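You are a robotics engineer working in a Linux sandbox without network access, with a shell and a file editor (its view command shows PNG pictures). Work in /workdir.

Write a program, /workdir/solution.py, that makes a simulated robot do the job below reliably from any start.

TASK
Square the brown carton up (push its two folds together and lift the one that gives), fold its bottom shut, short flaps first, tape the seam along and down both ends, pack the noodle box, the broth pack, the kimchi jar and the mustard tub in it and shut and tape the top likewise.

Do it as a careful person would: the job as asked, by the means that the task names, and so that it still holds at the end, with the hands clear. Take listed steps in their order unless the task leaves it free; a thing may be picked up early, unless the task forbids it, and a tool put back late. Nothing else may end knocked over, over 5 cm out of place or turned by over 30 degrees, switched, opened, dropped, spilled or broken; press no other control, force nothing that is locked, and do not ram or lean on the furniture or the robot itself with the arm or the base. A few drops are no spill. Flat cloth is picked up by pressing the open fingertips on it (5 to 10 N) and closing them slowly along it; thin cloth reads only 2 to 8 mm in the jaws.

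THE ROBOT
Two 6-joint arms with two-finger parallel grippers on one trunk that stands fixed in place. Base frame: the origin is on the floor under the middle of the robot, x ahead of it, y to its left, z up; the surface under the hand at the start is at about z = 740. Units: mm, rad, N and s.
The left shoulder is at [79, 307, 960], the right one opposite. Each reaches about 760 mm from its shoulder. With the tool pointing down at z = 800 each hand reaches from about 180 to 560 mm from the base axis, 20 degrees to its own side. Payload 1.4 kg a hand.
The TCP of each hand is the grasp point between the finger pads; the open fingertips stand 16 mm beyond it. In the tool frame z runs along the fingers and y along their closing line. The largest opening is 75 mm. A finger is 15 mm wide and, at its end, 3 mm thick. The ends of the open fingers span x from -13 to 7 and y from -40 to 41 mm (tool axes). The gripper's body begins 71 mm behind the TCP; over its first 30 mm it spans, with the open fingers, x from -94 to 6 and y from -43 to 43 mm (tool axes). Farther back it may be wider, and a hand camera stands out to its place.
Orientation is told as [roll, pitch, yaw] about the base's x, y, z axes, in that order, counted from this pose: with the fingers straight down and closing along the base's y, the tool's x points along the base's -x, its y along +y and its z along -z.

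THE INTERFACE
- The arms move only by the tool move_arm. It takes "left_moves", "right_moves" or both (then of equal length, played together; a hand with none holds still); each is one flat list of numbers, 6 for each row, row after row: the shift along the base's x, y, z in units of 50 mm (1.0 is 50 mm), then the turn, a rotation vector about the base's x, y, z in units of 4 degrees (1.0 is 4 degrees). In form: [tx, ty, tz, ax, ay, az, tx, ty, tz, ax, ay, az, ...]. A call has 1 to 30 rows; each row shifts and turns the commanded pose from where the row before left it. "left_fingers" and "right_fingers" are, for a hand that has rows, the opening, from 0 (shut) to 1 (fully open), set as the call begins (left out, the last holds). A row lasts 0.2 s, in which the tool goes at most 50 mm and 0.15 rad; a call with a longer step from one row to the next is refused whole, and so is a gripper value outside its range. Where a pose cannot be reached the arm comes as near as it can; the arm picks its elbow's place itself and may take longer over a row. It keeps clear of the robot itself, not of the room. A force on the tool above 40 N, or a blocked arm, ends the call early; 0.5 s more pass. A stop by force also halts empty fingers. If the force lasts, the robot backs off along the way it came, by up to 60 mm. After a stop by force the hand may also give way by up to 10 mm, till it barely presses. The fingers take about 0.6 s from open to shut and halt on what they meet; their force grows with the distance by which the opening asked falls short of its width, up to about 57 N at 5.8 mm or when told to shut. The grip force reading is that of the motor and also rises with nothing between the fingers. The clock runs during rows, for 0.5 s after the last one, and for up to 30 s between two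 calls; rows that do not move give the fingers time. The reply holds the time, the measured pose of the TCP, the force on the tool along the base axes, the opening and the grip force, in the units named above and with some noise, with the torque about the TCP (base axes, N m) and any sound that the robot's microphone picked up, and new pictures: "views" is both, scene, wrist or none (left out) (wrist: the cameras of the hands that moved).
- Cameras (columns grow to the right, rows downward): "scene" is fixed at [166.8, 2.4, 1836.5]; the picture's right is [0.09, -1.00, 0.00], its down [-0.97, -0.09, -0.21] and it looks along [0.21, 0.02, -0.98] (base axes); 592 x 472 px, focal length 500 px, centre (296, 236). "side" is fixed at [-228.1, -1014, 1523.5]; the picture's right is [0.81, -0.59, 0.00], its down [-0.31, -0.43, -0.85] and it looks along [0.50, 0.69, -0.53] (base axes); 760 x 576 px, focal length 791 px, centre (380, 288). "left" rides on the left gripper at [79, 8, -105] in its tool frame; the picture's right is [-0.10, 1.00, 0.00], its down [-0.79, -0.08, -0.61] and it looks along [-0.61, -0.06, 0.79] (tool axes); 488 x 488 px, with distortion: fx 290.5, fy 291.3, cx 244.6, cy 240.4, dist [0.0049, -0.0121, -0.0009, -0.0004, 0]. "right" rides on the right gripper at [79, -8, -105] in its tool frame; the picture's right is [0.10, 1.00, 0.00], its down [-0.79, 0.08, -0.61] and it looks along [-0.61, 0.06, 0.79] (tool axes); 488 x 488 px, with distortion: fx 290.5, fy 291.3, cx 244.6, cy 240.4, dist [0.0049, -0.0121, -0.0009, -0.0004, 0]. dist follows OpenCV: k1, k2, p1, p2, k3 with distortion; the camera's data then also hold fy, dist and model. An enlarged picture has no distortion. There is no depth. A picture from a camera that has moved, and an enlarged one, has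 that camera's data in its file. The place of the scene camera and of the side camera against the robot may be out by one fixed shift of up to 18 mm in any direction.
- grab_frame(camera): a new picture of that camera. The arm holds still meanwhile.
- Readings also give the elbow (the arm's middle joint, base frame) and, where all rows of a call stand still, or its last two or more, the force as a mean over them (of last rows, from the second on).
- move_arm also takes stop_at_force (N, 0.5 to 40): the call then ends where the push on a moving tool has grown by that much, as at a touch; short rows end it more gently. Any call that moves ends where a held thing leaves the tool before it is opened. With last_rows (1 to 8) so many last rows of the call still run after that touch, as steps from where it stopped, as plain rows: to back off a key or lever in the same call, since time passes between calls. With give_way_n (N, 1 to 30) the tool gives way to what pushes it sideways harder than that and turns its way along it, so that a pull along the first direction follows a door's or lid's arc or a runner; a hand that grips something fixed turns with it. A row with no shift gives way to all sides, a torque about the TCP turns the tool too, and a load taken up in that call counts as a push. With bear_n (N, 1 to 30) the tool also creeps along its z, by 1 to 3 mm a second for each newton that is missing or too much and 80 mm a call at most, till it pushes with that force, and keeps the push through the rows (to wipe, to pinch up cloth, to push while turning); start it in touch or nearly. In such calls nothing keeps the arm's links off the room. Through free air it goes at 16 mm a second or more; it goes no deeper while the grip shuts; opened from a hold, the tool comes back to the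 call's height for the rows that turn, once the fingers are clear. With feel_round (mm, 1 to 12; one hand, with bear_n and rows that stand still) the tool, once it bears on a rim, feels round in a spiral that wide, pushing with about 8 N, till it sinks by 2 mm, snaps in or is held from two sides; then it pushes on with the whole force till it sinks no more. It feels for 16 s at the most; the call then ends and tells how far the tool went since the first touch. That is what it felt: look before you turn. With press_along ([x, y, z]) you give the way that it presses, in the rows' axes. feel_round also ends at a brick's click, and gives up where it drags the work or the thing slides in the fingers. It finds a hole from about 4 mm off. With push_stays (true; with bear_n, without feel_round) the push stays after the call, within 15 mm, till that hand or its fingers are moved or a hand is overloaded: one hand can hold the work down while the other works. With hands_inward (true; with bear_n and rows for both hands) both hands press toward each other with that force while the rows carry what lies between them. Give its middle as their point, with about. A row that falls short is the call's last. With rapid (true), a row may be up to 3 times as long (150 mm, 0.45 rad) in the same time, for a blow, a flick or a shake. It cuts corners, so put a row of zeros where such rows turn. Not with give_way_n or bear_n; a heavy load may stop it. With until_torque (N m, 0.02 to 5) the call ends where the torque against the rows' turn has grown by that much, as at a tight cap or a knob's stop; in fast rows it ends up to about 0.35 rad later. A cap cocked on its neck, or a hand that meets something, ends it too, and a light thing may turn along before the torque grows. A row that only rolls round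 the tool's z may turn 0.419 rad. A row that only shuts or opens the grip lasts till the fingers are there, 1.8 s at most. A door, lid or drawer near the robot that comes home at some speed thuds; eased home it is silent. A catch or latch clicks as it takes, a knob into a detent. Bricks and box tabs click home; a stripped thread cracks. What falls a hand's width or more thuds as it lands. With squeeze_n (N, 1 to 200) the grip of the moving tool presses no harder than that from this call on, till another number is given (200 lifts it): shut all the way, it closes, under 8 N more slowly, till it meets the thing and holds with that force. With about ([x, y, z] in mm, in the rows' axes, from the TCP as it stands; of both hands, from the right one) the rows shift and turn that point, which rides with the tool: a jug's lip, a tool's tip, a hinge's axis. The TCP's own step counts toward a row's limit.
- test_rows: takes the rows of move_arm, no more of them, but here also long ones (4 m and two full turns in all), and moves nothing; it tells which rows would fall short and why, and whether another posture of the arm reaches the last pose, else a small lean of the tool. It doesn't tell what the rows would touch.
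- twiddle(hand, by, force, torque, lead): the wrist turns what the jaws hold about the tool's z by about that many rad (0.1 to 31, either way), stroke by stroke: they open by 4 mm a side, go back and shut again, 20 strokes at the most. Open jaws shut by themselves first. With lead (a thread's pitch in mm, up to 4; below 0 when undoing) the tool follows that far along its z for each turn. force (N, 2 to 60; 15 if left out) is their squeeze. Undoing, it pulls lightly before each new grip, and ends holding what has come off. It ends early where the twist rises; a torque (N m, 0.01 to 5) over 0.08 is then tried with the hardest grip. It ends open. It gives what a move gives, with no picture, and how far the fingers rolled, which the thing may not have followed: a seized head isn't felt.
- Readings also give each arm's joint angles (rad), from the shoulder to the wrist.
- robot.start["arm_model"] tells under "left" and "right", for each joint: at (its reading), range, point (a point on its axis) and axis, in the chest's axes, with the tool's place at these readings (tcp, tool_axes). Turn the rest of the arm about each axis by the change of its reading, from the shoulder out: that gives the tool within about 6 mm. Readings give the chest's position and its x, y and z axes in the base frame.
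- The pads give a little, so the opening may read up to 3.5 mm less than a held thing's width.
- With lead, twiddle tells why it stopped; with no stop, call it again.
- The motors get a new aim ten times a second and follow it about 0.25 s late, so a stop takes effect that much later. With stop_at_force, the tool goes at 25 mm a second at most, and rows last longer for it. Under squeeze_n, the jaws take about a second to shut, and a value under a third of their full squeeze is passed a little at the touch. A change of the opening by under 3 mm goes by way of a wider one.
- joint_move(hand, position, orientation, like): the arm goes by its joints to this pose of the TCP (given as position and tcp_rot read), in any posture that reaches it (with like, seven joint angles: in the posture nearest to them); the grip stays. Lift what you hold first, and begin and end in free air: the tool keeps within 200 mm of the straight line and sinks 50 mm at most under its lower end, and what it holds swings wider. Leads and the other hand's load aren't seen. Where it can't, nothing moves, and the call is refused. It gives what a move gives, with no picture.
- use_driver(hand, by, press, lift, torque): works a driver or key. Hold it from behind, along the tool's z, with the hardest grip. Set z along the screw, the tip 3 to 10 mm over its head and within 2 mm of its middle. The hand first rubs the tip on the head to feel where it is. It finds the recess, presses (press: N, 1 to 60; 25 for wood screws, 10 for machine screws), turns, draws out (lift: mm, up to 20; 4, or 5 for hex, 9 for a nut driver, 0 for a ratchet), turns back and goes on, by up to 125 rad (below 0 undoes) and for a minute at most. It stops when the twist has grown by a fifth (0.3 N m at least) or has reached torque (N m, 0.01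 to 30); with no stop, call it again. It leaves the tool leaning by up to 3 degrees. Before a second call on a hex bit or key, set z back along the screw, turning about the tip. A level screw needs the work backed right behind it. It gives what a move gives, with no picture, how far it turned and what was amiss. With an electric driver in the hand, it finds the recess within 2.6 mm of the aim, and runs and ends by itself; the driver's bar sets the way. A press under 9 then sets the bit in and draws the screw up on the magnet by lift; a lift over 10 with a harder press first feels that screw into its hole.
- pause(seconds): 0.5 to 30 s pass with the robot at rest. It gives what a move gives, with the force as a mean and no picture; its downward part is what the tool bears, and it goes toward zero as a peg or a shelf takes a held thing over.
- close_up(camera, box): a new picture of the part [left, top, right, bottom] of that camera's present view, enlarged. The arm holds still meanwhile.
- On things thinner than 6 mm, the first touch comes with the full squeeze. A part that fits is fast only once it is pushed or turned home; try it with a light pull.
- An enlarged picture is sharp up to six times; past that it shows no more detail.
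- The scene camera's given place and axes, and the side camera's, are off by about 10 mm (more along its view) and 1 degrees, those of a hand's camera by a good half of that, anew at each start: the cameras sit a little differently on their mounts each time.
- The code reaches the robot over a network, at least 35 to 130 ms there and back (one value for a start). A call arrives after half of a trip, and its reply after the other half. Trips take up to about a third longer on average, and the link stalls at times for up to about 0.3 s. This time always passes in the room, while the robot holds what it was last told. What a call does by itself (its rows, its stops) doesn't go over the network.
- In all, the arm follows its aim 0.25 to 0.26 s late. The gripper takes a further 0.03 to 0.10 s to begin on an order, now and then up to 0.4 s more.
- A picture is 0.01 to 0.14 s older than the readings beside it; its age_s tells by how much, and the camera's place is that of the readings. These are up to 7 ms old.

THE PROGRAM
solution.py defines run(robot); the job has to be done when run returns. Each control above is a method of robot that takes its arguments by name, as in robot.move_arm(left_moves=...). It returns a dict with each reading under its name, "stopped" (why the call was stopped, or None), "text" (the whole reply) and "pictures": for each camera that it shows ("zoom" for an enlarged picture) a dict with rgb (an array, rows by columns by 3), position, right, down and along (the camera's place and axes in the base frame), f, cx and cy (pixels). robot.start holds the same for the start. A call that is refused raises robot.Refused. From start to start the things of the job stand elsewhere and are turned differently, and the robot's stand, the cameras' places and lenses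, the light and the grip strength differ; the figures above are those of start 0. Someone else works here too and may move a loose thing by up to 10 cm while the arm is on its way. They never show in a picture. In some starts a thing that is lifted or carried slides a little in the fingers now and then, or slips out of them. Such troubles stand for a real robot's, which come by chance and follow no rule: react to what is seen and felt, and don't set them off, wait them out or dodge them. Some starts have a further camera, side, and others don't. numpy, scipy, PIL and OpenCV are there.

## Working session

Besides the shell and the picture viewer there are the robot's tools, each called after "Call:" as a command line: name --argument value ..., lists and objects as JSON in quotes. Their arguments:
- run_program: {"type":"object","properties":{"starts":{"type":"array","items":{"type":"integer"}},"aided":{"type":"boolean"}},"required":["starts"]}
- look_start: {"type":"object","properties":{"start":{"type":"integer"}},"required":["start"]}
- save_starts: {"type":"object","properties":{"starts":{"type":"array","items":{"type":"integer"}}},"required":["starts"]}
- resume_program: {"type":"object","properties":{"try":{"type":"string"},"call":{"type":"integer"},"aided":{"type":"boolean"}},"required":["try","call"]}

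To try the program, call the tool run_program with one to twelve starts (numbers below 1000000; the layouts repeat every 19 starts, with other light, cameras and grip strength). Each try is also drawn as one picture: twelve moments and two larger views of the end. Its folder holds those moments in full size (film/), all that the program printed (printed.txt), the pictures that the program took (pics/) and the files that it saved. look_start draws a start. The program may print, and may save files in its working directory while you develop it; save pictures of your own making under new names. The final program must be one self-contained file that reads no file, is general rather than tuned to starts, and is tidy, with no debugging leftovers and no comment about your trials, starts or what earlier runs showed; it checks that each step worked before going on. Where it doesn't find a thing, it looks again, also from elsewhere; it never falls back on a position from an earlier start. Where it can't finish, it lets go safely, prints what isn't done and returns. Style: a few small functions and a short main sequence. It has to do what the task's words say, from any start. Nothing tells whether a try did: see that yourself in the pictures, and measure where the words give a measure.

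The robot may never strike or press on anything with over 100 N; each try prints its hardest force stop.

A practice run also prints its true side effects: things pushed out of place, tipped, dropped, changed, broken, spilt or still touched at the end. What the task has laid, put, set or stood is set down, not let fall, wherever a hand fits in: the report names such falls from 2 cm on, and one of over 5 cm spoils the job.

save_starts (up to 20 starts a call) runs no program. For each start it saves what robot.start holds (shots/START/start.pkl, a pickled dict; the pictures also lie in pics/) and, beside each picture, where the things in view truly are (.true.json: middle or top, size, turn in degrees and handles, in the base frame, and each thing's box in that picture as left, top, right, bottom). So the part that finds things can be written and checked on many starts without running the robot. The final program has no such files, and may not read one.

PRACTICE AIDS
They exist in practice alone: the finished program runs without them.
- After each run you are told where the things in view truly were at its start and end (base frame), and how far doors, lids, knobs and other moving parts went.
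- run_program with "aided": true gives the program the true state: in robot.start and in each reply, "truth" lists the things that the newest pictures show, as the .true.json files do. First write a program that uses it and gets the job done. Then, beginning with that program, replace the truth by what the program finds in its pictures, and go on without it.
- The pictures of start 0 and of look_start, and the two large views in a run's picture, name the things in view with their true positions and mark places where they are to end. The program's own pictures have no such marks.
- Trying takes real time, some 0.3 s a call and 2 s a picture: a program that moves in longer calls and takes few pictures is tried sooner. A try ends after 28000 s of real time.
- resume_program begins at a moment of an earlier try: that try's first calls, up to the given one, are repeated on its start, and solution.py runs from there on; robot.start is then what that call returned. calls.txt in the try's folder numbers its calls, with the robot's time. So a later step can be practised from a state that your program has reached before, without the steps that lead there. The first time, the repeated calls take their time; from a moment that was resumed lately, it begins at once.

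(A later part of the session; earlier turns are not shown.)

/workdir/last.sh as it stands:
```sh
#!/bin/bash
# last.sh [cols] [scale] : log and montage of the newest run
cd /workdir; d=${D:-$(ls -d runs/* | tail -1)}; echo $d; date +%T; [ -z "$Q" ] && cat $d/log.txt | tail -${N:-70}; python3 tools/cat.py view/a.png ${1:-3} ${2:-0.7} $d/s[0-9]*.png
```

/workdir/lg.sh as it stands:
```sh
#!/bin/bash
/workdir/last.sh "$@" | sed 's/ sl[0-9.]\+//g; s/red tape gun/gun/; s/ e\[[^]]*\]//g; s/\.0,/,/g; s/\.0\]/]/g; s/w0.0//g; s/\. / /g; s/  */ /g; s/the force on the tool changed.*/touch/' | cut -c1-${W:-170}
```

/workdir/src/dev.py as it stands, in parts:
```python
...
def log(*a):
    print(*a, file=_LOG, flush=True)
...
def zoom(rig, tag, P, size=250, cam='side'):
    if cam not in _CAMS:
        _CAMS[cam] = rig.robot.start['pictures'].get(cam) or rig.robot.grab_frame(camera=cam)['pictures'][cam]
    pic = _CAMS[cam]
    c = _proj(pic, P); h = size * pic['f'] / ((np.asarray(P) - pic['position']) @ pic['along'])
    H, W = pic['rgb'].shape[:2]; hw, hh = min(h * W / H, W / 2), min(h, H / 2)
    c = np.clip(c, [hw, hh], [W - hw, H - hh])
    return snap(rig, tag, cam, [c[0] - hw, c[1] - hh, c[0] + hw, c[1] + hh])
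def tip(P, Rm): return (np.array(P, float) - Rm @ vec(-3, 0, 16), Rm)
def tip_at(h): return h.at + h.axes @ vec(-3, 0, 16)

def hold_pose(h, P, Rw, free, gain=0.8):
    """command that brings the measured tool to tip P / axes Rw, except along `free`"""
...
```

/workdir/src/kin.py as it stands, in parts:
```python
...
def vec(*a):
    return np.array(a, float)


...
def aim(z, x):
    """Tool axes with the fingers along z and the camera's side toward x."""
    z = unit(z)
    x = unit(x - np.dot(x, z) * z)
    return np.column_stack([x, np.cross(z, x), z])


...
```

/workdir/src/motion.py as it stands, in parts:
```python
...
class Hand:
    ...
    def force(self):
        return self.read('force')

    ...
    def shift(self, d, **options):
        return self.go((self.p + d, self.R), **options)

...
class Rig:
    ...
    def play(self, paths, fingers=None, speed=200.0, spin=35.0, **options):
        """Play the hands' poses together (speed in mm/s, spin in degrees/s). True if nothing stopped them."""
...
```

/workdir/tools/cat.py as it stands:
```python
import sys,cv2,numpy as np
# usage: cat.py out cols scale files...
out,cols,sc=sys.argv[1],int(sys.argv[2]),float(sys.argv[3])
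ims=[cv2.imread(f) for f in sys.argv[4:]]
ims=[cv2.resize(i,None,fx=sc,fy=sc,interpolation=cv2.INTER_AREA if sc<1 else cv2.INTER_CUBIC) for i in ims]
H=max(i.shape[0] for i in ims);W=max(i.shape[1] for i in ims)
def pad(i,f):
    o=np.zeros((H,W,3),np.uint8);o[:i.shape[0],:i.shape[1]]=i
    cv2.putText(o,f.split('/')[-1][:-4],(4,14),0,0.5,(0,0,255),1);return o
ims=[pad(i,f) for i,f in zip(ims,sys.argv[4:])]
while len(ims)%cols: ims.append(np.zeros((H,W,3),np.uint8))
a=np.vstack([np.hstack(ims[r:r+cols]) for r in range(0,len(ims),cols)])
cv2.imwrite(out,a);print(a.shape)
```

Call:
run_program --starts '[6]' --aided true

```text
start 6: the program ran to its end; ended at 26 s after 34 calls; force stops 0; side effects: carton is still touched; carton left is still touched; carton back is still touched; picture: runs/016_start6/film.png
truly, at the start (base frame, mm): brown carton middle [396.0, -35.0, 742.0], turned -90.0 degrees; noodle box middle [411.0, 259.0, 757.0], turned -8.0 degrees; brown carton inside top [346.0, -35.0, 818.0], turned -90.0 degrees; broth pack middle [429.0, 158.0, 772.0], turned -113.0 degrees; kimchi jar middle [604.0, 205.0, 770.0], turned -64.0 degrees; mustard tub middle [568.0, 332.0, 760.0], turned -113.0 degrees; brown carton front bottom flap middle [302.0, -35.0, 742.0], turned to 0.0 degrees (shut 90.0, open 0.0); brown carton left bottom flap middle [306.0, 0.0, 748.0], turned to 0.0 degrees (shut 90.0, open 0.0); brown carton back bottom flap middle [301.0, -185.0, 751.0], turned to 0.0 degrees (shut 90.0, open 0.0); brown carton left wall middle [396.0, 0.0, 748.0], turned to 2.0 degrees (shut 90.0, open 0.0); brown carton right bottom flap middle [305.0, -220.0, 744.0], turned to -0.0 degrees (shut 90.0, open 0.0); brown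 carton back wall middle [395.0, -185.0, 751.0], turned to 178.0 degrees (shut 90.0, open 0.0); splash pan middle [375.0, 410.0, 749.0], turned -78.0 degrees; brown carton right wall middle [395.0, -221.0, 744.0], turned to 2.0 degrees (shut 90.0, open 0.0); brown carton left top flap middle [486.0, -1.0, 748.0], turned to 0.0 degrees (shut 90.0, open 0.0); brown carton front top flap middle [490.0, -36.0, 742.0], turned to 0.0 degrees (shut 90.0, open 0.0)
truly, at the end (base frame, mm): brown carton middle [396.0, -32.0, 746.0], turned -90.0 degrees; noodle box middle [411.0, 259.0, 757.0], turned -8.0 degrees; brown carton inside top [346.0, -31.0, 822.0], turned -90.0 degrees; broth pack middle [430.0, 158.0, 772.0], turned -113.0 degrees; kimchi jar middle [604.0, 205.0, 770.0], turned -64.0 degrees; mustard tub middle [568.0, 332.0, 760.0], turned -113.0 degrees; brown carton right wall middle [397.0, -217.0, 752.0], turned to 2.1 degrees (shut 90.0, open 0.0); brown carton left wall middle [395.0, 4.0, 752.0], turned to 2.1 degrees (shut 90.0, open 0.0); brown carton left bottom flap middle [306.0, 3.0, 751.0], turned to 0.0 degrees (shut 90.0, open 0.0); brown carton right bottom flap middle [307.0, -217.0, 751.0], turned to -0.0 degrees (shut 90.0, open 0.0); brown carton back wall middle [397.0, -181.0, 758.0], turned to 177.9 degrees (shut 90.0, open 0.0); brown carton right top flap middle [487.0, -216.0, 752.0], turned to -0.0 degrees (shut 90.0, open 0.0); brown carton left top flap middle [485.0, 4.0, 752.0], turned to 0.0 degrees (shut 90.0, open 0.0); brown carton back bottom flap middle [303.0, -182.0, 757.0], turned to 0.0 degrees (shut 90.0, open 0.0); brown carton front bottom flap middle [302.0, -32.0, 745.0], turned to 0.1 degrees (shut 90.0, open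 0.0); red tape gun middle [490.0, -385.0, 769.0], turned -1.0 degrees
truly, parts that move: brown carton front bottom flap turns from 90 (shut) to 0 (open) degrees: 0 at the start, 0 to 0.1 on the way, 0.1 at the end; brown carton left bottom flap turns from 90 (shut) to 0 (open) degrees: 0 at the start, 0 to 0 on the way, 0 at the end; brown carton back bottom flap turns from 90 (shut) to 0 (open) degrees: 0 at the start, 0 to 0 on the way, 0 at the end; brown carton left wall turns from 90 (shut) to 0 (open) degrees: 2 at the start, 2 to 2.1 on the way, 2.1 at the end; brown carton right bottom flap turns from 90 (shut) to 0 (open) degrees: -0 at the start, -0 to -0 on the way, -0 at the end; brown carton back wall turns from 90 (shut) to 0 (open) degrees: 178 at the start, 177.9 to 178 on the way, 177.9 at the end; brown carton right wall turns from 90 (shut) to 0 (open) degrees: 2 at the start, 2 to 2.1 on the way, 2.1 at the end; brown carton left top flap turns from 90 (shut) to 0 (open) degrees: 0 at the start, 0 to 0 on the way, 0 at the end
```

```bash
cd /workdir; W=110 ./lg.sh 4 0.6
```

```text
runs/016_start6
19:32:45
 t2.2 l p[384 95 914] er0.2 F[-0 0 1.] | r p[ 388 -313 917] er0.2 F[-2 1 -0.] 
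 t3.6 l p[384 94 774] er0.2 F[-2 0 1.] | r p[ 387 -314 777] er0.3 F[-1 0 1.] 
 t5.5 l p[385 93 755] er0.4 F[ 1 -1 0.] STOP stopped in row 7 (left hand): touch
 t7.6 r p[ 387 -314 756] er0.3 F[ 0 -0 0.] STOP stopped in row 7 (right hand): touch
 t9.0 l p[385 81 754] er0.3 F[-1 3 3.] | r p[ 387 -299 757] er1.1 F[-0 -2 -1.] 
 t9.8 l p[385 80 754] er1.1 F[-2 7 6.] | r p[ 387 -299 758] er2.4 F[ 2 -5 -2.] 
 t10.6 l p[385 79 754] er2.1 F[-2 8 8.] | r p[ 387 -299 758] er3.4 F[ 1 -5 -1.] 
 t11.3 l p[385 78 754] er2.9 F[-2 9 12.] | r p[ 387 -298 758] er4.4 F[ 0 -6 -0.] 
TRUTH k2 rW=2 lW=2 bW=178 lB=0 rB=-0 fB=0 bB=0 lT=0 rT=-0 brown carton [396, -38, 742] yaw-90.0 tilt0 gun [490
 t12.2 l p[384 78 754] er4.2 F[-1 9 8.] | r p[ 387 -298 759] er5.7 F[-2 -6 1.] 
 t13.0 l p[384 78 755] er5.1 F[0 6 1.] | r p[ 387 -298 761] er6.8 F[ 1 -7 -1.] 
 t13.8 l p[383 78 756] er6.2 F[ 0 8 -1.] | r p[ 386 -297 762] er7.5 F[ 0 -8 -1.] 
TRUTH k5 rW=2 lW=2 bW=178 lB=0 rB=-0 fB=0 bB=0 lT=0 rT=-0 brown carton [395, -38, 743] yaw-90.0 tilt1 gun [490
 t14.7 l p[380 79 756] er7.5 F[-1 10 -1.] | r p[ 387 -295 764] er8.0 F[ 0 -9 -0.] 
 t15.5 l p[381 80 758] er9.0 F[-0 10 -0.] | r p[ 387 -294 765] er8.6 F[ -0 -11 0.] 
 t16.3 l p[382 81 760] er10.2 F[-2 12 -1.] | r p[ 387 -292 766] er9.2 F[ 1 -13 -0.] 
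TRUTH k8 rW=2 lW=2 bW=178 lB=0 rB=-0 fB=0 bB=0 lT=0 rT=-0 brown carton [394, -33, 747] yaw-90.0 tilt1 gun [490
 t17.2 l p[383 80 760] er11.2 F[ 1 13 -2.] | r p[ 388 -291 766] er9.9 F[ -1 -13 -0.] 
 t18.0 l p[386 80 761] er12.3 F[-1 16 0.] | r p[ 387 -291 765] er10.9 F[ 0 -15 -0.] 
 t18.8 l p[384 80 760] er12.9 F[-0 15 -1.] | r p[ 388 -291 766] er12.0 F[ 1 -16 -1.] 
TRUTH k11 rW=2 lW=2 bW=178 lB=0 rB=-0 fB=0 bB=0 lT=0 rT=-0 brown carton [396, -34, 748] yaw-90.0 tilt1 gun [49
 t19.6 l p[385 79 761] er14.0 F[-1 18 -0.] | r p[ 386 -290 766] er13.0 F[ 0 -18 0.] 
 t20.4 l p[384 79 760] er15.0 F[-1 19 -0.] | r p[ 387 -290 766] er14.0 F[ -0 -19 2.] 
 t21.2 l p[384 79 760] er16.1 F[-1 20 0.] | r p[ 387 -290 766] er14.9 F[ 1 -20 1.] 
TRUTH k14 rW=2 lW=2 bW=178 lB=0 rB=-0 fB=0 bB=0 lT=0 rT=-0 brown carton [396, -33, 747] yaw-90.0 tilt1 gun [49
 t22.1 l p[384 79 760] er17.2 F[-1 22 0.] | r p[ 387 -289 766] er15.9 F[ 1 -22 -0.] 
 t22.9 l p[384 79 760] er18.4 F[-2 22 -1.] | r p[ 388 -288 766] er16.7 F[ 1 -23 -0.] 
 t23.7 l p[385 78 761] er19.3 F[-2 24 -2.] | r p[ 388 -288 766] er17.6 F[ 0 -23 1.] 
TRUTH k17 rW=2 lW=2 bW=178 lB=0 rB=-0 fB=0 bB=0 lT=0 rT=-0 brown carton [397, -33, 747] yaw-90.0 tilt1 gun [49
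 t24.5 l p[384 78 761] er20.2 F[-1 25 -2.] | r p[ 388 -287 766] er18.5 F[ 0 -25 1.] 
 t25.3 l p[384 78 760] er21.4 F[-0 26 -1.] | r p[ 388 -286 765] er19.3 F[ 3 -25 -1.] 
 t26.1 l p[383 78 760] er22.5 F[-3 29 -0.] | r p[ 388 -285 765] er20.4 F[ 1 -28 -0.] 
TRUTH k20 rW=2 lW=2 bW=178 lB=0 rB=-0 fB=0 bB=0 lT=0 rT=-0 brown carton [396, -32, 746] yaw-90.0 tilt1 gun [49
TRUTH end rW=2 lW=2 bW=178 lB=0 rB=-0 fB=0 bB=0 lT=0 rT=-0 brown carton [396, -32, 746] yaw-90.0 tilt1 gun [49
(566, 1420, 3)
```

```bash
cd /workdir && ls -la . src exp tools runs
```

```text
.:
total 68
drwxr-xr-x 10 agent agent  4096 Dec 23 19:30 .
drwxr-xr-x 22 root  root   4096 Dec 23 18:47 ..
-rwxr-xr-x  1 agent agent   201 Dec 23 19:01 build.sh
drwxr-xr-x  2 agent agent  4096 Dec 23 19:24 exp
-rwxr-xr-x  1 agent agent   253 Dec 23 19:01 last.sh
-rwxr-xr-x  1 agent agent   218 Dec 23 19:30 lg.sh
drwxr-xr-x  2 agent agent  4096 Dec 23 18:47 pics
drwxr-xr-x 17 agent agent  4096 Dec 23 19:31 runs
drwxr-xr-x 21 agent agent  4096 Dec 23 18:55 shots
-rw-r--r--  1 agent agent 10015 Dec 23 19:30 solution.py
drwxr-xr-x  2 agent agent  4096 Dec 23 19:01 src
drwxr-xr-x  3 agent agent  4096 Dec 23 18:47 start0
drwxr-xr-x  2 agent agent  4096 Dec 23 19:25 tools
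drwxr-xr-x  2 agent agent  4096 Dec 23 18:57 view

exp:
total 24
drwxr-xr-x  2 agent agent 4096 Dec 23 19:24 .
drwxr-xr-x 10 agent agent 4096 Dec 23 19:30 ..
-rw-r--r--  1 agent agent 1231 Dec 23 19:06 e1.py
-rw-r--r--  1 agent agent 1070 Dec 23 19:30 e2.py
-rw-r--r--  1 agent agent  666 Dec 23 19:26 e3.py
-rw-r--r--  1 agent agent  966 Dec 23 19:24 e4.py

runs:
total 68
drwxr-xr-x 17 agent agent 4096 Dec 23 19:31 .
drwxr-xr-x 10 agent agent 4096 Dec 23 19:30 ..
drwxr-xr-x  4 agent agent 4096 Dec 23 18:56 002_start0
drwxr-xr-x  4 agent agent 4096 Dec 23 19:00 003_start7
drwxr-xr-x  4 agent agent 4096 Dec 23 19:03 004_start7
drwxr-xr-x  4 agent agent 4096 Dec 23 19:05 005_start6
drwxr-xr-x  4 agent agent 4096 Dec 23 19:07 006_start6
drwxr-xr-x  4 agent agent 4096 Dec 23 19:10 007_start8
drwxr-xr-x  4 agent agent 4096 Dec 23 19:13 008_start6
drwxr-xr-x  4 agent agent 4096 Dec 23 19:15 009_start6
drwxr-xr-x  4 agent agent 4096 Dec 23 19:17 010_start0
drwxr-xr-x  4 agent agent 4096 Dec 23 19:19 011_start6
drwxr-xr-x  4 agent agent 4096 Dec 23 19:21 012_start6
drwxr-xr-x  4 agent agent 4096 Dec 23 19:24 013_start15
drwxr-xr-x  4 agent agent 4096 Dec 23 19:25 014_start0
drwxr-xr-x  4 agent agent 4096 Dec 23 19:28 015_start6
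drwxr-xr-x  4 agent agent 4096 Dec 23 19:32 016_start6

src:
total 20
drwxr-xr-x  2 agent agent 4096 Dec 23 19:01 .
drwxr-xr-x 10 agent agent 4096 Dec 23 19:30 ..
-rw-r--r--  1 agent agent 3106 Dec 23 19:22 dev.py
-rw-r--r--  1 agent agent 1889 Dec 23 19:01 kin.py
-rw-r--r--  1 agent agent 3950 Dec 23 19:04 motion.py

tools:
total 32
drwxr-xr-x  2 agent agent 4096 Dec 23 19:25 .
drwxr-xr-x 10 agent agent 4096 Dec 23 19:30 ..
-rw-r--r--  1 agent agent  704 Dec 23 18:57 cat.py
-rw-r--r--  1 agent agent  660 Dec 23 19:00 chk.py
-rw-r--r--  1 agent agent  775 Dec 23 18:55 m.py
-rw-r--r--  1 agent agent  662 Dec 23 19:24 plat.py
-rw-r--r--  1 agent agent  969 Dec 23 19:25 rect.py
-rw-r--r--  1 agent agent  576 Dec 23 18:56 t.py
```

```bash
cd /workdir && cat src/kin.py src/motion.py src/dev.py build.sh lg.sh
```

```text
import numpy as np
import cv2
from scipy.spatial.transform import Rotation

TABLE = 740.0
X, Y, Z = np.eye(3)
DOWN = np.diag([-1.0, 1.0, -1.0])
RAD = np.pi / 180


def vec(*a):
    return np.array(a, float)


def unit(v):
    return np.asarray(v, float) / np.linalg.norm(v)


def turn(axis, deg):
    return Rotation.from_rotvec(unit(axis) * deg * RAD).as_matrix()


def rotvec(R):
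    return Rotation.from_matrix(R).as_rotvec()


def aim(z, x):
    """Tool axes with the fingers along z and the camera's side toward x."""
    z = unit(z)
    x = unit(x - np.dot(x, z) * z)
    return np.column_stack([x, np.cross(z, x), z])


LIMITS = np.array([[-2.58, 3.02], [-1.536, 2.06], [0.035, 3.054], [-1.536, 1.536], [0.035, 3.107], [-2.06, 2.06]])


def joints(side, p, R):
    """The six joint angles for a tool pose (elbow up), or None if it is out of reach."""
    s = 1.0 if side == 'right' else -1.0
    w = p - R @ vec(44.0, 0, 166.3) - vec(60, -300 * s, 960)
    az = np.arctan2(w[1], w[0])
    L = turn(Z, -az / RAD) @ R
    pitch = np.arctan2(L[0, 2], L[2, 2]) % (2 * np.pi)
    r = np.hypot(w[0], w[1]) - 20 - 73.9 * np.sin(pitch)
    h = w[2] - 73.9 * np.cos(pitch)
    c = (r * r + h * h - 264.0 ** 2 - 252.2 ** 2) / (2 * 264.0 * 252.2)
    if abs(c) > 1:
        return None
    bend = np.arccos(c)
    q2 = np.arctan2(r, h) - np.arctan2(252.2 * np.sin(bend), 264.0 + 252.2 * np.cos(bend))
    q3 = bend + 0.240
    across = vec(np.cos(pitch), 0, -np.sin(pitch))
    roll = np.arctan2(across @ L[:, 1], across @ L[:, 0])
    return vec(s * az, q2, q3, pitch - q2 - q3, np.pi / 2 - s * np.arcsin(L[1, 2]), -s * roll)


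def slack(side, p, R):
    """How far (rad) the tightest joint is from its end at this pose; below 0: out of reach."""
    q = joints(side, p, R)
    if q is None:
        return -1.0
    return min((q - LIMITS[:, 0]).min(), (LIMITS[:, 1] - q).min(), q[2] - 0.45)


class Failed(Exception):
    """A step of the job could not be done."""


class Hand:
    def __init__(self, rig, side):
        self.rig, self.side = rig, side
        self.p, self.R = self.at, self.axes
        self.opening = 1.0

    def read(self, name):
        return np.array(self.rig.last[self.side + '_' + name], float)

    @property
    def at(self):
        return self.read('position')

    @property
    def axes(self):
        return Rotation.from_euler('xyz', self.read('tcp_rot')).as_matrix() @ DOWN

    @property
    def force(self):
        return self.read('force')

    @property
    def width(self):
        return float(self.read('grip_width'))

    def go(self, *poses, fingers=None, **options):
        return self.rig.play({self: list(poses)}, {self: fingers}, **options)

    def shift(self, d, **options):
        return self.go((self.p + d, self.R), **options)

    def grip(self, opening, rows=4, **options):
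        return self.go(*[(self.p, self.R)] * rows, fingers=opening, **options)


class Rig:
    def __init__(self, robot):
        self.robot, self.last = robot, robot.start
        self.left, self.right = Hand(self, 'left'), Hand(self, 'right')

    def play(self, paths, fingers=None, speed=200.0, spin=35.0, **options):
        """Play the hands' poses together (speed in mm/s, spin in degrees/s). True if nothing stopped them."""
        tracks = self.tracks(paths, speed, spin)
        count = len(next(iter(tracks.values()))) - 1
        for first in range(0, count, 30):
            call = dict(options)
            for hand, track in tracks.items():
                part = track[first:first + 31]
                call[hand.side + '_moves'] = [float(v) for (p0, R0), (p1, R1) in zip(part, part[1:])
                                              for v in np.r_[(p1 - p0) / 50, rotvec(R1 @ R0.T) / (4 * RAD)]]
                if fingers and fingers.get(hand) is not None:
                    hand.opening = float(np.clip(fingers[hand], 0, 1))
                    call[hand.side + '_fingers'] = hand.opening
            self.last = self.robot.move_arm(**call)
            stopped = self.last['stopped'] or 'out of reach' in self.last['text']
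            for hand, track in tracks.items():
                part = track[first:first + 31]
                hand.p, hand.R = self.where_stopped(hand, part, stopped) if stopped else part[-1]
            TRACE(self, list(tracks))
            if stopped:
                return False
        return True

    @staticmethod
    def tracks(paths, speed, spin):
        tracks = {hand: [(hand.p, hand.R)] for hand in paths}
        for k in range(max(map(len, paths.values()))):
            legs = {hand: (tracks[hand][-1], path[min(k, len(path) - 1)]) for hand, path in paths.items()}
            rows = max(max(np.linalg.norm(p1 - p0) / (0.2 * speed), np.linalg.norm(rotvec(R1 @ R0.T)) / (0.2 * spin * RAD))
                       for (p0, R0), (p1, R1) in legs.values())
            rows = max(1, int(np.ceil(rows - 1e-6)))
            for hand, ((p0, R0), (p1, R1)) in legs.items():
                w = rotvec(R1 @ R0.T)
                tracks[hand] += [(p0 + (p1 - p0) * t, Rotation.from_rotvec(w * t).as_matrix() @ R0)
                                 for t in np.arange(1, rows + 1) / rows]
        return tracks

    @staticmethod
    def where_stopped(hand, track, why):
        """The point of the track that lies nearest to where the tool is."""
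        best = None
        for (p0, R0), (p1, R1) in zip(track, track[1:]):
            w = rotvec(R1 @ R0.T)
            step = np.r_[p1 - p0, 150 * w]
            gone = np.r_[hand.at - p0, 150 * rotvec(hand.axes @ R0.T)]
            t = np.clip(gone @ step / max(step @ step, 1e-9), 0, 1)
            miss = np.linalg.norm(gone - t * step)
            if best is None or miss < best[0]:
                best = miss, p0 + t * (p1 - p0), Rotation.from_rotvec(w * t).as_matrix() @ R0
        return best[1:]


# ---- development helpers
import json, pickle
np.set_printoptions(precision=1, suppress=True, linewidth=200)
_LOG = open('log.txt', 'a')
def log(*a):
    print(*a, file=_LOG, flush=True)
def TRACE(rig, hands):
    r = rig.last
    s = ' | '.join('%s p%s e%s er%.1f F%s w%.1f sl%.2f' % (h.side[0], np.round(h.at).astype(int), np.round(h.at - h.p), np.linalg.norm(rotvec(h.axes @ h.R.T)) / RAD, np.round(h.force), h.width, slack(h.side, h.p, h.R)) for h in hands)
    log('  t%.1f' % r['t'], s, ('STOP ' + str(r['stopped'])[:110]) if r['stopped'] else '')
    extra = [l for l in r['text'].split('\n') if any(k in l for k in ('sound', 'short', 'heard', 'slid', 'click', 'thud'))]
    if extra: log('     !', ' / '.join(extra)[:250])
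TRUTH = {}
def truth(r):
    T = {t['name'].replace('brown carton ', ''): t for t in r.get('truth', [])}
    TRUTH.update(T)
    return T
def tlog(T, tag=''):
    s = []
    for n in ('right wall', 'left wall', 'back wall'):
        if n in T: s.append('%s=%.0f' % (n[0] + 'W', T[n]['now']))
    for e in ('bottom', 'top'):
        for n in ('left', 'right', 'front', 'back'):
            k = '%s %s flap' % (n, e)
            if k in T: s.append('%s=%.0f' % (n[0] + e[0].upper(), T[k]['now']))
    for k in T:
        if k in ('brown carton', 'red tape gun'): s.append('%s %s yaw%s tilt%s' % (k, T[k]['centre'], T[k]['yaw'], T[k]['tilt']))
        elif 'tape' in k or 'strip' in k: s.append(str(T[k]))
    log('TRUTH', tag, ' '.join(s))
def snap(rig, tag, cam='side', box=None):
    r = rig.robot.grab_frame(camera=cam) if box is None else rig.robot.close_up(camera=cam, box=[float(b) for b in box])
    pic = r['pictures']['zoom' if box is not None else cam]
    snap.n += 1
    cv2.imwrite('s%02d_%s.png' % (snap.n, tag), pic['rgb'][..., ::-1])
    T = truth(r); tlog(T, tag)
    return T, pic
snap.n = 0
def _proj(pic, P):
    d = np.asarray(P, float) - pic['position']
    return vec(pic['cx'] + pic['f'] * (d @ pic['right']) / (d @ pic['along']), pic['cy'] + pic['f'] * (d @ pic['down']) / (d @ pic['along']))
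_CAMS = {}
def zoom(rig, tag, P, size=250, cam='side'):
    if cam not in _CAMS:
        _CAMS[cam] = rig.robot.start['pictures'].get(cam) or rig.robot.grab_frame(camera=cam)['pictures'][cam]
    pic = _CAMS[cam]
    c = _proj(pic, P); h = size * pic['f'] / ((np.asarray(P) - pic['position']) @ pic['along'])
    H, W = pic['rgb'].shape[:2]; hw, hh = min(h * W / H, W / 2), min(h, H / 2)
    c = np.clip(c, [hw, hh], [W - hw, H - hh])
    return snap(rig, tag, cam, [c[0] - hw, c[1] - hh, c[0] + hw, c[1] + hh])
def tip(P, Rm): return (np.array(P, float) - Rm @ vec(-3, 0, 16), Rm)
def tip_at(h): return h.at + h.axes @ vec(-3, 0, 16)

def hold_pose(h, P, Rw, free, gain=0.8):
    """command that brings the measured tool to tip P / axes Rw, except along `free`"""
    dR = Rotation.from_rotvec(gain * rotvec(Rw @ h.axes.T)).as_matrix()
    Rn = dR @ h.R
    e = (P - Rw @ vec(41, 0, 182)) - (h.at - h.axes @ vec(44, 0, 166))
    t = P - tip_at(h)
    e = e - free * (t @ free)
    return h.p - h.R @ vec(44, 0, 166) + Rn @ vec(44, 0, 166) + gain * e, Rn

#!/bin/bash
# build.sh files... : concatenates src files into solution.py
cd /workdir; cat src/kin.py src/motion.py src/dev.py "$@" > solution.py; python3 -m py_compile solution.py; rm -rf __pycache__
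#!/bin/bash
/workdir/last.sh "$@" | sed 's/ sl[0-9.]\+//g; s/red tape gun/gun/; s/ e\[[^]]*\]//g; s/\.0,/,/g; s/\.0\]/]/g; s/w0.0//g; s/\. / /g; s/  */ /g; s/the force on the tool changed.*/touch/' | cut -c1-${W:-170}
```

```bash
cd /workdir && cat exp/e2.py last.sh && cat shots/6/pics/*scene*.true.json | head -150
```

```text
def run(robot):
    rig = Rig(robot); L, R = rig.left, rig.right
    x = 392.
    RL = aim((0.3, -0.38, -0.85), -X)
    RR = aim((0.1, 0.02, -0.9), -X)
    C = (x, -100, 800)
    rig.play({L: [tip((x, 88, 900), RL)], R: [tip((x, -312, 900), RR)]}, {L: 0, R: 0})
    rig.play({L: [tip((x, 88, 760), RL)], R: [tip((x, -312, 760), RR)]})
    for h in (L, R):
        h.shift(-40 * Z, speed=20, stop_at_force=4)
    rig.play({L: [(L.p - 15 * Y + 0.5 * Z, RL)], R: [(R.p + 19 * Y + Z, RR)]}, speed=30)
    want = {h: (tip_at(h) + 1 * Z, h.axes) for h in (L, R)}
    up = 0
    for k in range(21):
        paths = {}
        f = (L.force[1] - R.force[1]) / 2
        if f > 7: up = min(up + 2, 8)
        for h, s in ((L, -1), (R, 1)):
            P, Rw = want[h]
            p, Rn = hold_pose(h, P + up * Z, Rw, Y)
            paths[h] = [(p + s * 4 * Y, Rn)]
        if not rig.play(paths, speed=40): break
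        if k % 3 == 2:
            T, _ = zoom(rig, 'k%d' % k, C, cam='scene')
            if T['back wall']['now'] < 170: break
    zoom(rig, 'end', C, cam='scene')
#!/bin/bash
# last.sh [cols] [scale] : log and montage of the newest run
cd /workdir; d=${D:-$(ls -d runs/* | tail -1)}; echo $d; date +%T; [ -z "$Q" ] && cat $d/log.txt | tail -${N:-70}; python3 tools/cat.py view/a.png ${1:-3} ${2:-0.7} $d/s[0-9]*.png
{"time_s": 0.0, "things": [{"name": "brown carton", "centre": [396.0, -35.0, 742.0], "size": [220.0, 111.0, 4.0], "yaw": -90.0, "tilt": 0, "foot_top_z": [740.0, 743.0]}, {"name": "noodle box", "centre": [411.0, 259.0, 757.0], "size": [150.0, 48.0, 34.0], "yaw": -8.0, "tilt": 0, "foot_top_z": [740.0, 774.0], "box": [384, 284, 451, 365]}, {"name": "brown carton inside", "top": [346.0, -35.0, 818.0], "size": [208.0, 138.0], "yaw": -90.0}, {"name": "broth pack", "centre": [429.0, 158.0, 772.0], "size": [56.0, 40.0, 64.0], "yaw": -113.0, "tilt": 0, "foot_top_z": [740.0, 804.0], "box": [346, 284, 385, 326]}, {"name": "kimchi jar", "centre": [604.0, 205.0, 770.0], "size": [54.0, 54.0, 60.0], "yaw": -64.0, "tilt": 0, "foot_top_z": [740.0, 800.0], "box": [332, 390, 366, 424]}, {"name": "mustard tub", "centre": [568.0, 332.0, 760.0], "size": [46.0, 46.0, 40.0], "yaw": -113.0, "tilt": 0, "foot_top_z": [740.0, 780.0], "box": [408, 409, 439, 437]}, {"name": "brown carton front bottom flap", "centre": [302.0, -35.0, 742.0], "handles": [[272.0, 1.0, 742.0]], "moves": "turns", "axis": [0.0, 1.0, 0.0], "pivot": [340.0, -35.0, 742.0], "now": 0.0, "shut_open": [90.0, 0.0], "box": [276, 187, 358, 249]}, {"name": "brown carton left bottom flap", "centre": [306.0, 0.0, 748.0], "handles": [[276.0, -24.0, 749.0]], "moves": "turns", "axis": [0.0, -1.0, 0.03], "pivot": [344.0, 0.0, 748.0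], "now": 0.0, "shut_open": [90.0, 0.0], "box": [277, 188, 358, 250]}, {"name": "brown carton back bottom flap", "centre": [301.0, -185.0, 751.0], "handles": [[271.0, -220.0, 751.0]], "moves": "turns", "axis": [0.0, -1.0, 0.0], "pivot": [339.0, -185.0, 751.0], "now": 0.0, "shut_open": [90.0, 0.0], "box": [184, 143, 292, 215]}, {"name": "brown carton left wall", "centre": [396.0, 0.0, 748.0], "moves": "turns", "axis": [-1.0, 0.0, 0.0], "pivot": [396.0, -75.0, 749.0], "now": 2.0, "shut_open": [90.0, 0.0], "box": [251, 218, 343, 298]}, {"name": "brown carton right bottom flap", "centre": [305.0, -220.0, 744.0], "handles": [[275.0, -196.0, 744.0]], "moves": "turns", "axis": [0.0, 1.0, -0.03], "pivot": [343.0, -220.0, 744.0], "now": -0.0, "shut_open": [90.0, 0.0]}, {"name": "brown carton back wall", "centre": [395.0, -185.0, 751.0], "moves": "turns", "axis": [-1.0, 0.0, 0.0], "pivot": [395.0, -295.0, 749.0], "now": 178.0, "shut_open": [90.0, 0.0], "box": [153, 171, 277, 264]}, {"name": "splash pan", "centre": [375.0, 410.0, 749.0], "size": [160.0, 160.0, 18.0], "yaw": -78.0, "tilt": 0, "foot_top_z": [740.0, 758.0], "box": [455, 299, 546, 389]}, {"name": "brown carton right wall", "centre": [395.0, -221.0, 744.0], "moves": "turns", "axis": [-1.0, 0.0, 0.0], "pivot": [395.0, -145.0, 743.0], "now": 2.0, "shut_open": [90.0, 0.0]}, {"name": "brown carton left top flap", "centre": [486.0, -1.0, 748.0], "handles": [[516.0, -1.0, 748.0]], "moves": "turns", "axis": [0.0, 1.0, -0.03], "pivot": [448.0, -1.0, 748.0], "now": 0.0, "shut_open": [90.0, 0.0], "box": [233, 263, 318, 332]}, {"name": "brown carton front top flap", "centre": [490.0, -36.0, 742.0], "handles": [[519.0, -36.0, 742.0]], "moves": "turns", "axis": [0.0, -1.0, 0.0], "pivot": [452.0, -36.0, 742.0], "now": 0.0, "shut_open":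 [90.0, 0.0], "box": [201, 264, 316, 334]}]}
```

View /workdir/start0/pics/000_side.png

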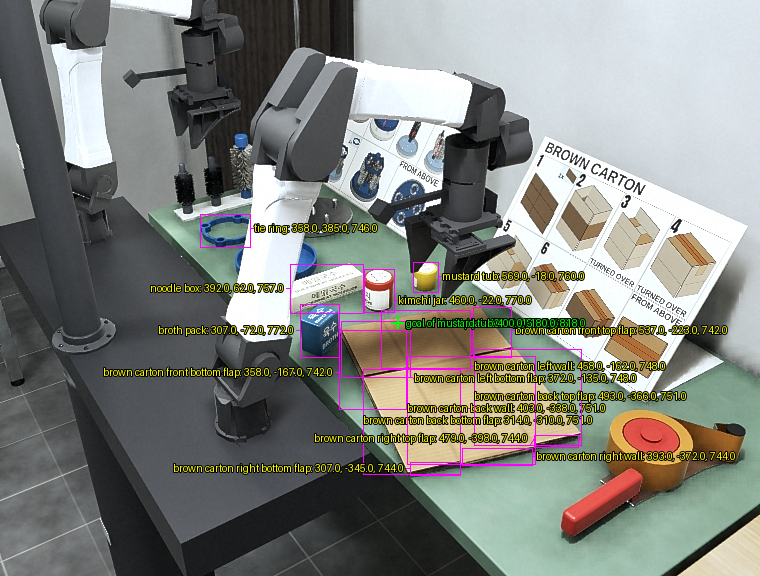

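```bash
cd /workdir
cat > exp/e5.py <<'E'
def settle(rig, want, free=0 * Y, n=2):
    for _ in range(n):
        rig.play({h: [hold_pose(h, P, Rw, free)] for h, (P, Rw) in want.items()}, speed=40)

def run(robot):
    rig = Rig(robot); L, R = rig.left, rig.right
    x = 392.
    RL = aim((0.3, -0.38, -0.85), -X)
    RR = aim((0.3, 0.38, -0.85), -X)
    C = (x, -100, 800)
    rig.play({L: [tip((x, 88, 900), RL)], R: [tip((x, -312, 900), RR)]}, {L: 0, R: 0})
    rig.play({L: [tip((x, 88, 760), RL)], R: [tip((x, -312, 760), RR)]})
    z0 = {}
    for h in (L, R):
        h.shift(-40 * Z, speed=20, stop_at_force=4)
        z0[h] = tip_at(h)[2]
    log('z0', list(z0.values()))
    for hl, hr in ((1.5, 6.7), (1.5, 5), (1.5, 8.5), (3, 7.5), (0.5, 6)):
        log('TRY', hl, hr)
        want = {L: (vec(x, 88, z0[L] + hl), RL), R: (vec(x, -312, z0[R] + hr), RR)}
        rig.play({h: [tip(P, Rw)] for h, (P, Rw) in want.items()}, speed=60)
        settle(rig, want)
        up = 0
        for k in range(14):
            paths = {}
            f = (L.force[1] - R.force[1]) / 2
            if f > 8: up = min(up + 2, 8)
            if f > 20: break
            for h, s in ((L, -1), (R, 1)):
                P, Rw = want[h]
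                p, Rn = hold_pose(h, P + (up if h is R else 0) * Z, Rw, Y)
                paths[h] = [(p + s * 4 * Y, Rn)]
            if not rig.play(paths, speed=40): break
        T, _ = zoom(rig, 'k%d' % k, C, cam='scene')
        log(T['back wall']['now'], [tip_at(h) for h in (L, R)])
        if T['back wall']['now'] < 175: break
E
./build.sh exp/e5.py
```

```text
(no output)
```

Call:
run_program --starts '[6]' --aided true

```text
start 6: the program ran to its end; ended at 79 s after 94 calls; force stops 0; side effects: carton is still touched; carton right is still touched; carton left is still touched; picture: runs/017_start6/film.png
truly, at the start (base frame, mm): brown carton middle [396.0, -35.0, 742.0], turned -90.0 degrees; noodle box middle [411.0, 259.0, 757.0], turned -8.0 degrees; brown carton inside top [346.0, -35.0, 818.0], turned -90.0 degrees; broth pack middle [429.0, 158.0, 772.0], turned -113.0 degrees; kimchi jar middle [604.0, 205.0, 770.0], turned -64.0 degrees; mustard tub middle [568.0, 332.0, 760.0], turned -113.0 degrees; brown carton front bottom flap middle [302.0, -35.0, 742.0], turned to 0.0 degrees (shut 90.0, open 0.0); brown carton left bottom flap middle [306.0, 0.0, 748.0], turned to 0.0 degrees (shut 90.0, open 0.0); brown carton back bottom flap middle [301.0, -185.0, 751.0], turned to 0.0 degrees (shut 90.0, open 0.0); brown carton left wall middle [396.0, 0.0, 748.0], turned to 2.0 degrees (shut 90.0, open 0.0); brown carton right bottom flap middle [305.0, -220.0, 744.0], turned to -0.0 degrees (shut 90.0, open 0.0); brown carton back wall middle [395.0, -185.0, 751.0], turned to 178.0 degrees (shut 90.0, open 0.0); splash pan middle [375.0, 410.0, 749.0], turned -78.0 degrees; brown carton right wall middle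 [395.0, -221.0, 744.0], turned to 2.0 degrees (shut 90.0, open 0.0); brown carton left top flap middle [486.0, -1.0, 748.0], turned to 0.0 degrees (shut 90.0, open 0.0); brown carton front top flap middle [490.0, -36.0, 742.0], turned to 0.0 degrees (shut 90.0, open 0.0)
truly, at the end (base frame, mm): brown carton middle [395.0, -42.0, 744.0], turned -91.0 degrees; noodle box middle [411.0, 259.0, 757.0], turned -8.0 degrees; brown carton inside top [345.0, -40.0, 821.0], turned -91.0 degrees; broth pack middle [430.0, 158.0, 772.0], turned -113.0 degrees; kimchi jar middle [604.0, 205.0, 770.0], turned -64.0 degrees; mustard tub middle [568.0, 332.0, 760.0], turned -113.0 degrees; brown carton left wall middle [395.0, -7.0, 750.0], turned to 2.0 degrees (shut 90.0, open 0.0); brown carton right wall middle [393.0, -227.0, 751.0], turned to 2.0 degrees (shut 90.0, open 0.0); brown carton left bottom flap middle [305.0, -6.0, 750.0], turned to 0.0 degrees (shut 90.0, open 0.0); brown carton back wall middle [393.0, -192.0, 756.0], turned to 178.0 degrees (shut 90.0, open 0.0); brown carton right bottom flap middle [303.0, -226.0, 751.0], turned to -0.0 degrees (shut 90.0, open 0.0); brown carton right top flap middle [483.0, -228.0, 751.0], turned to -0.0 degrees (shut 90.0, open 0.0); brown carton left top flap middle [485.0, -8.0, 750.0], turned to 0.0 degrees (shut 90.0, open 0.0); brown carton front bottom flap middle [301.0, -41.0, 744.0], turned to 0.1 degrees (shut 90.0, open 0.0); red tape gun middle [490.0, -385.0, 769.0], turned -1.0 degrees; brown carton back bottom flap middle [299.0, -191.0, 756.0], turned to 0.0 degrees (shut 90.0, open 0.0)
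truly, parts that move: brown carton front bottom flap turns from 90 (shut) to 0 (open) degrees: 0 at the start, 0 to 0.1 on the way, 0.1 at the end; brown carton left bottom flap turns from 90 (shut) to 0 (open) degrees: 0 at the start, 0 to 0 on the way, 0 at the end; brown carton back bottom flap turns from 90 (shut) to 0 (open) degrees: 0 at the start, 0 to 0 on the way, 0 at the end; brown carton left wall turns from 90 (shut) to 0 (open) degrees: 2 at the start, 2 to 3.7 on the way, 2 at the end; brown carton right bottom flap turns from 90 (shut) to 0 (open) degrees: -0 at the start, -0 to -0 on the way, -0 at the end; brown carton back wall turns from 90 (shut) to 0 (open) degrees: 178 at the start, 176.3 to 178 on the way, 178 at the end; brown carton right wall turns from 90 (shut) to 0 (open) degrees: 2 at the start, 2 to 3.7 on the way, 2 at the end; brown carton left top flap turns from 90 (shut) to 0 (open) degrees: 0 at the start, 0 to 0 on the way, 0 at the end
```

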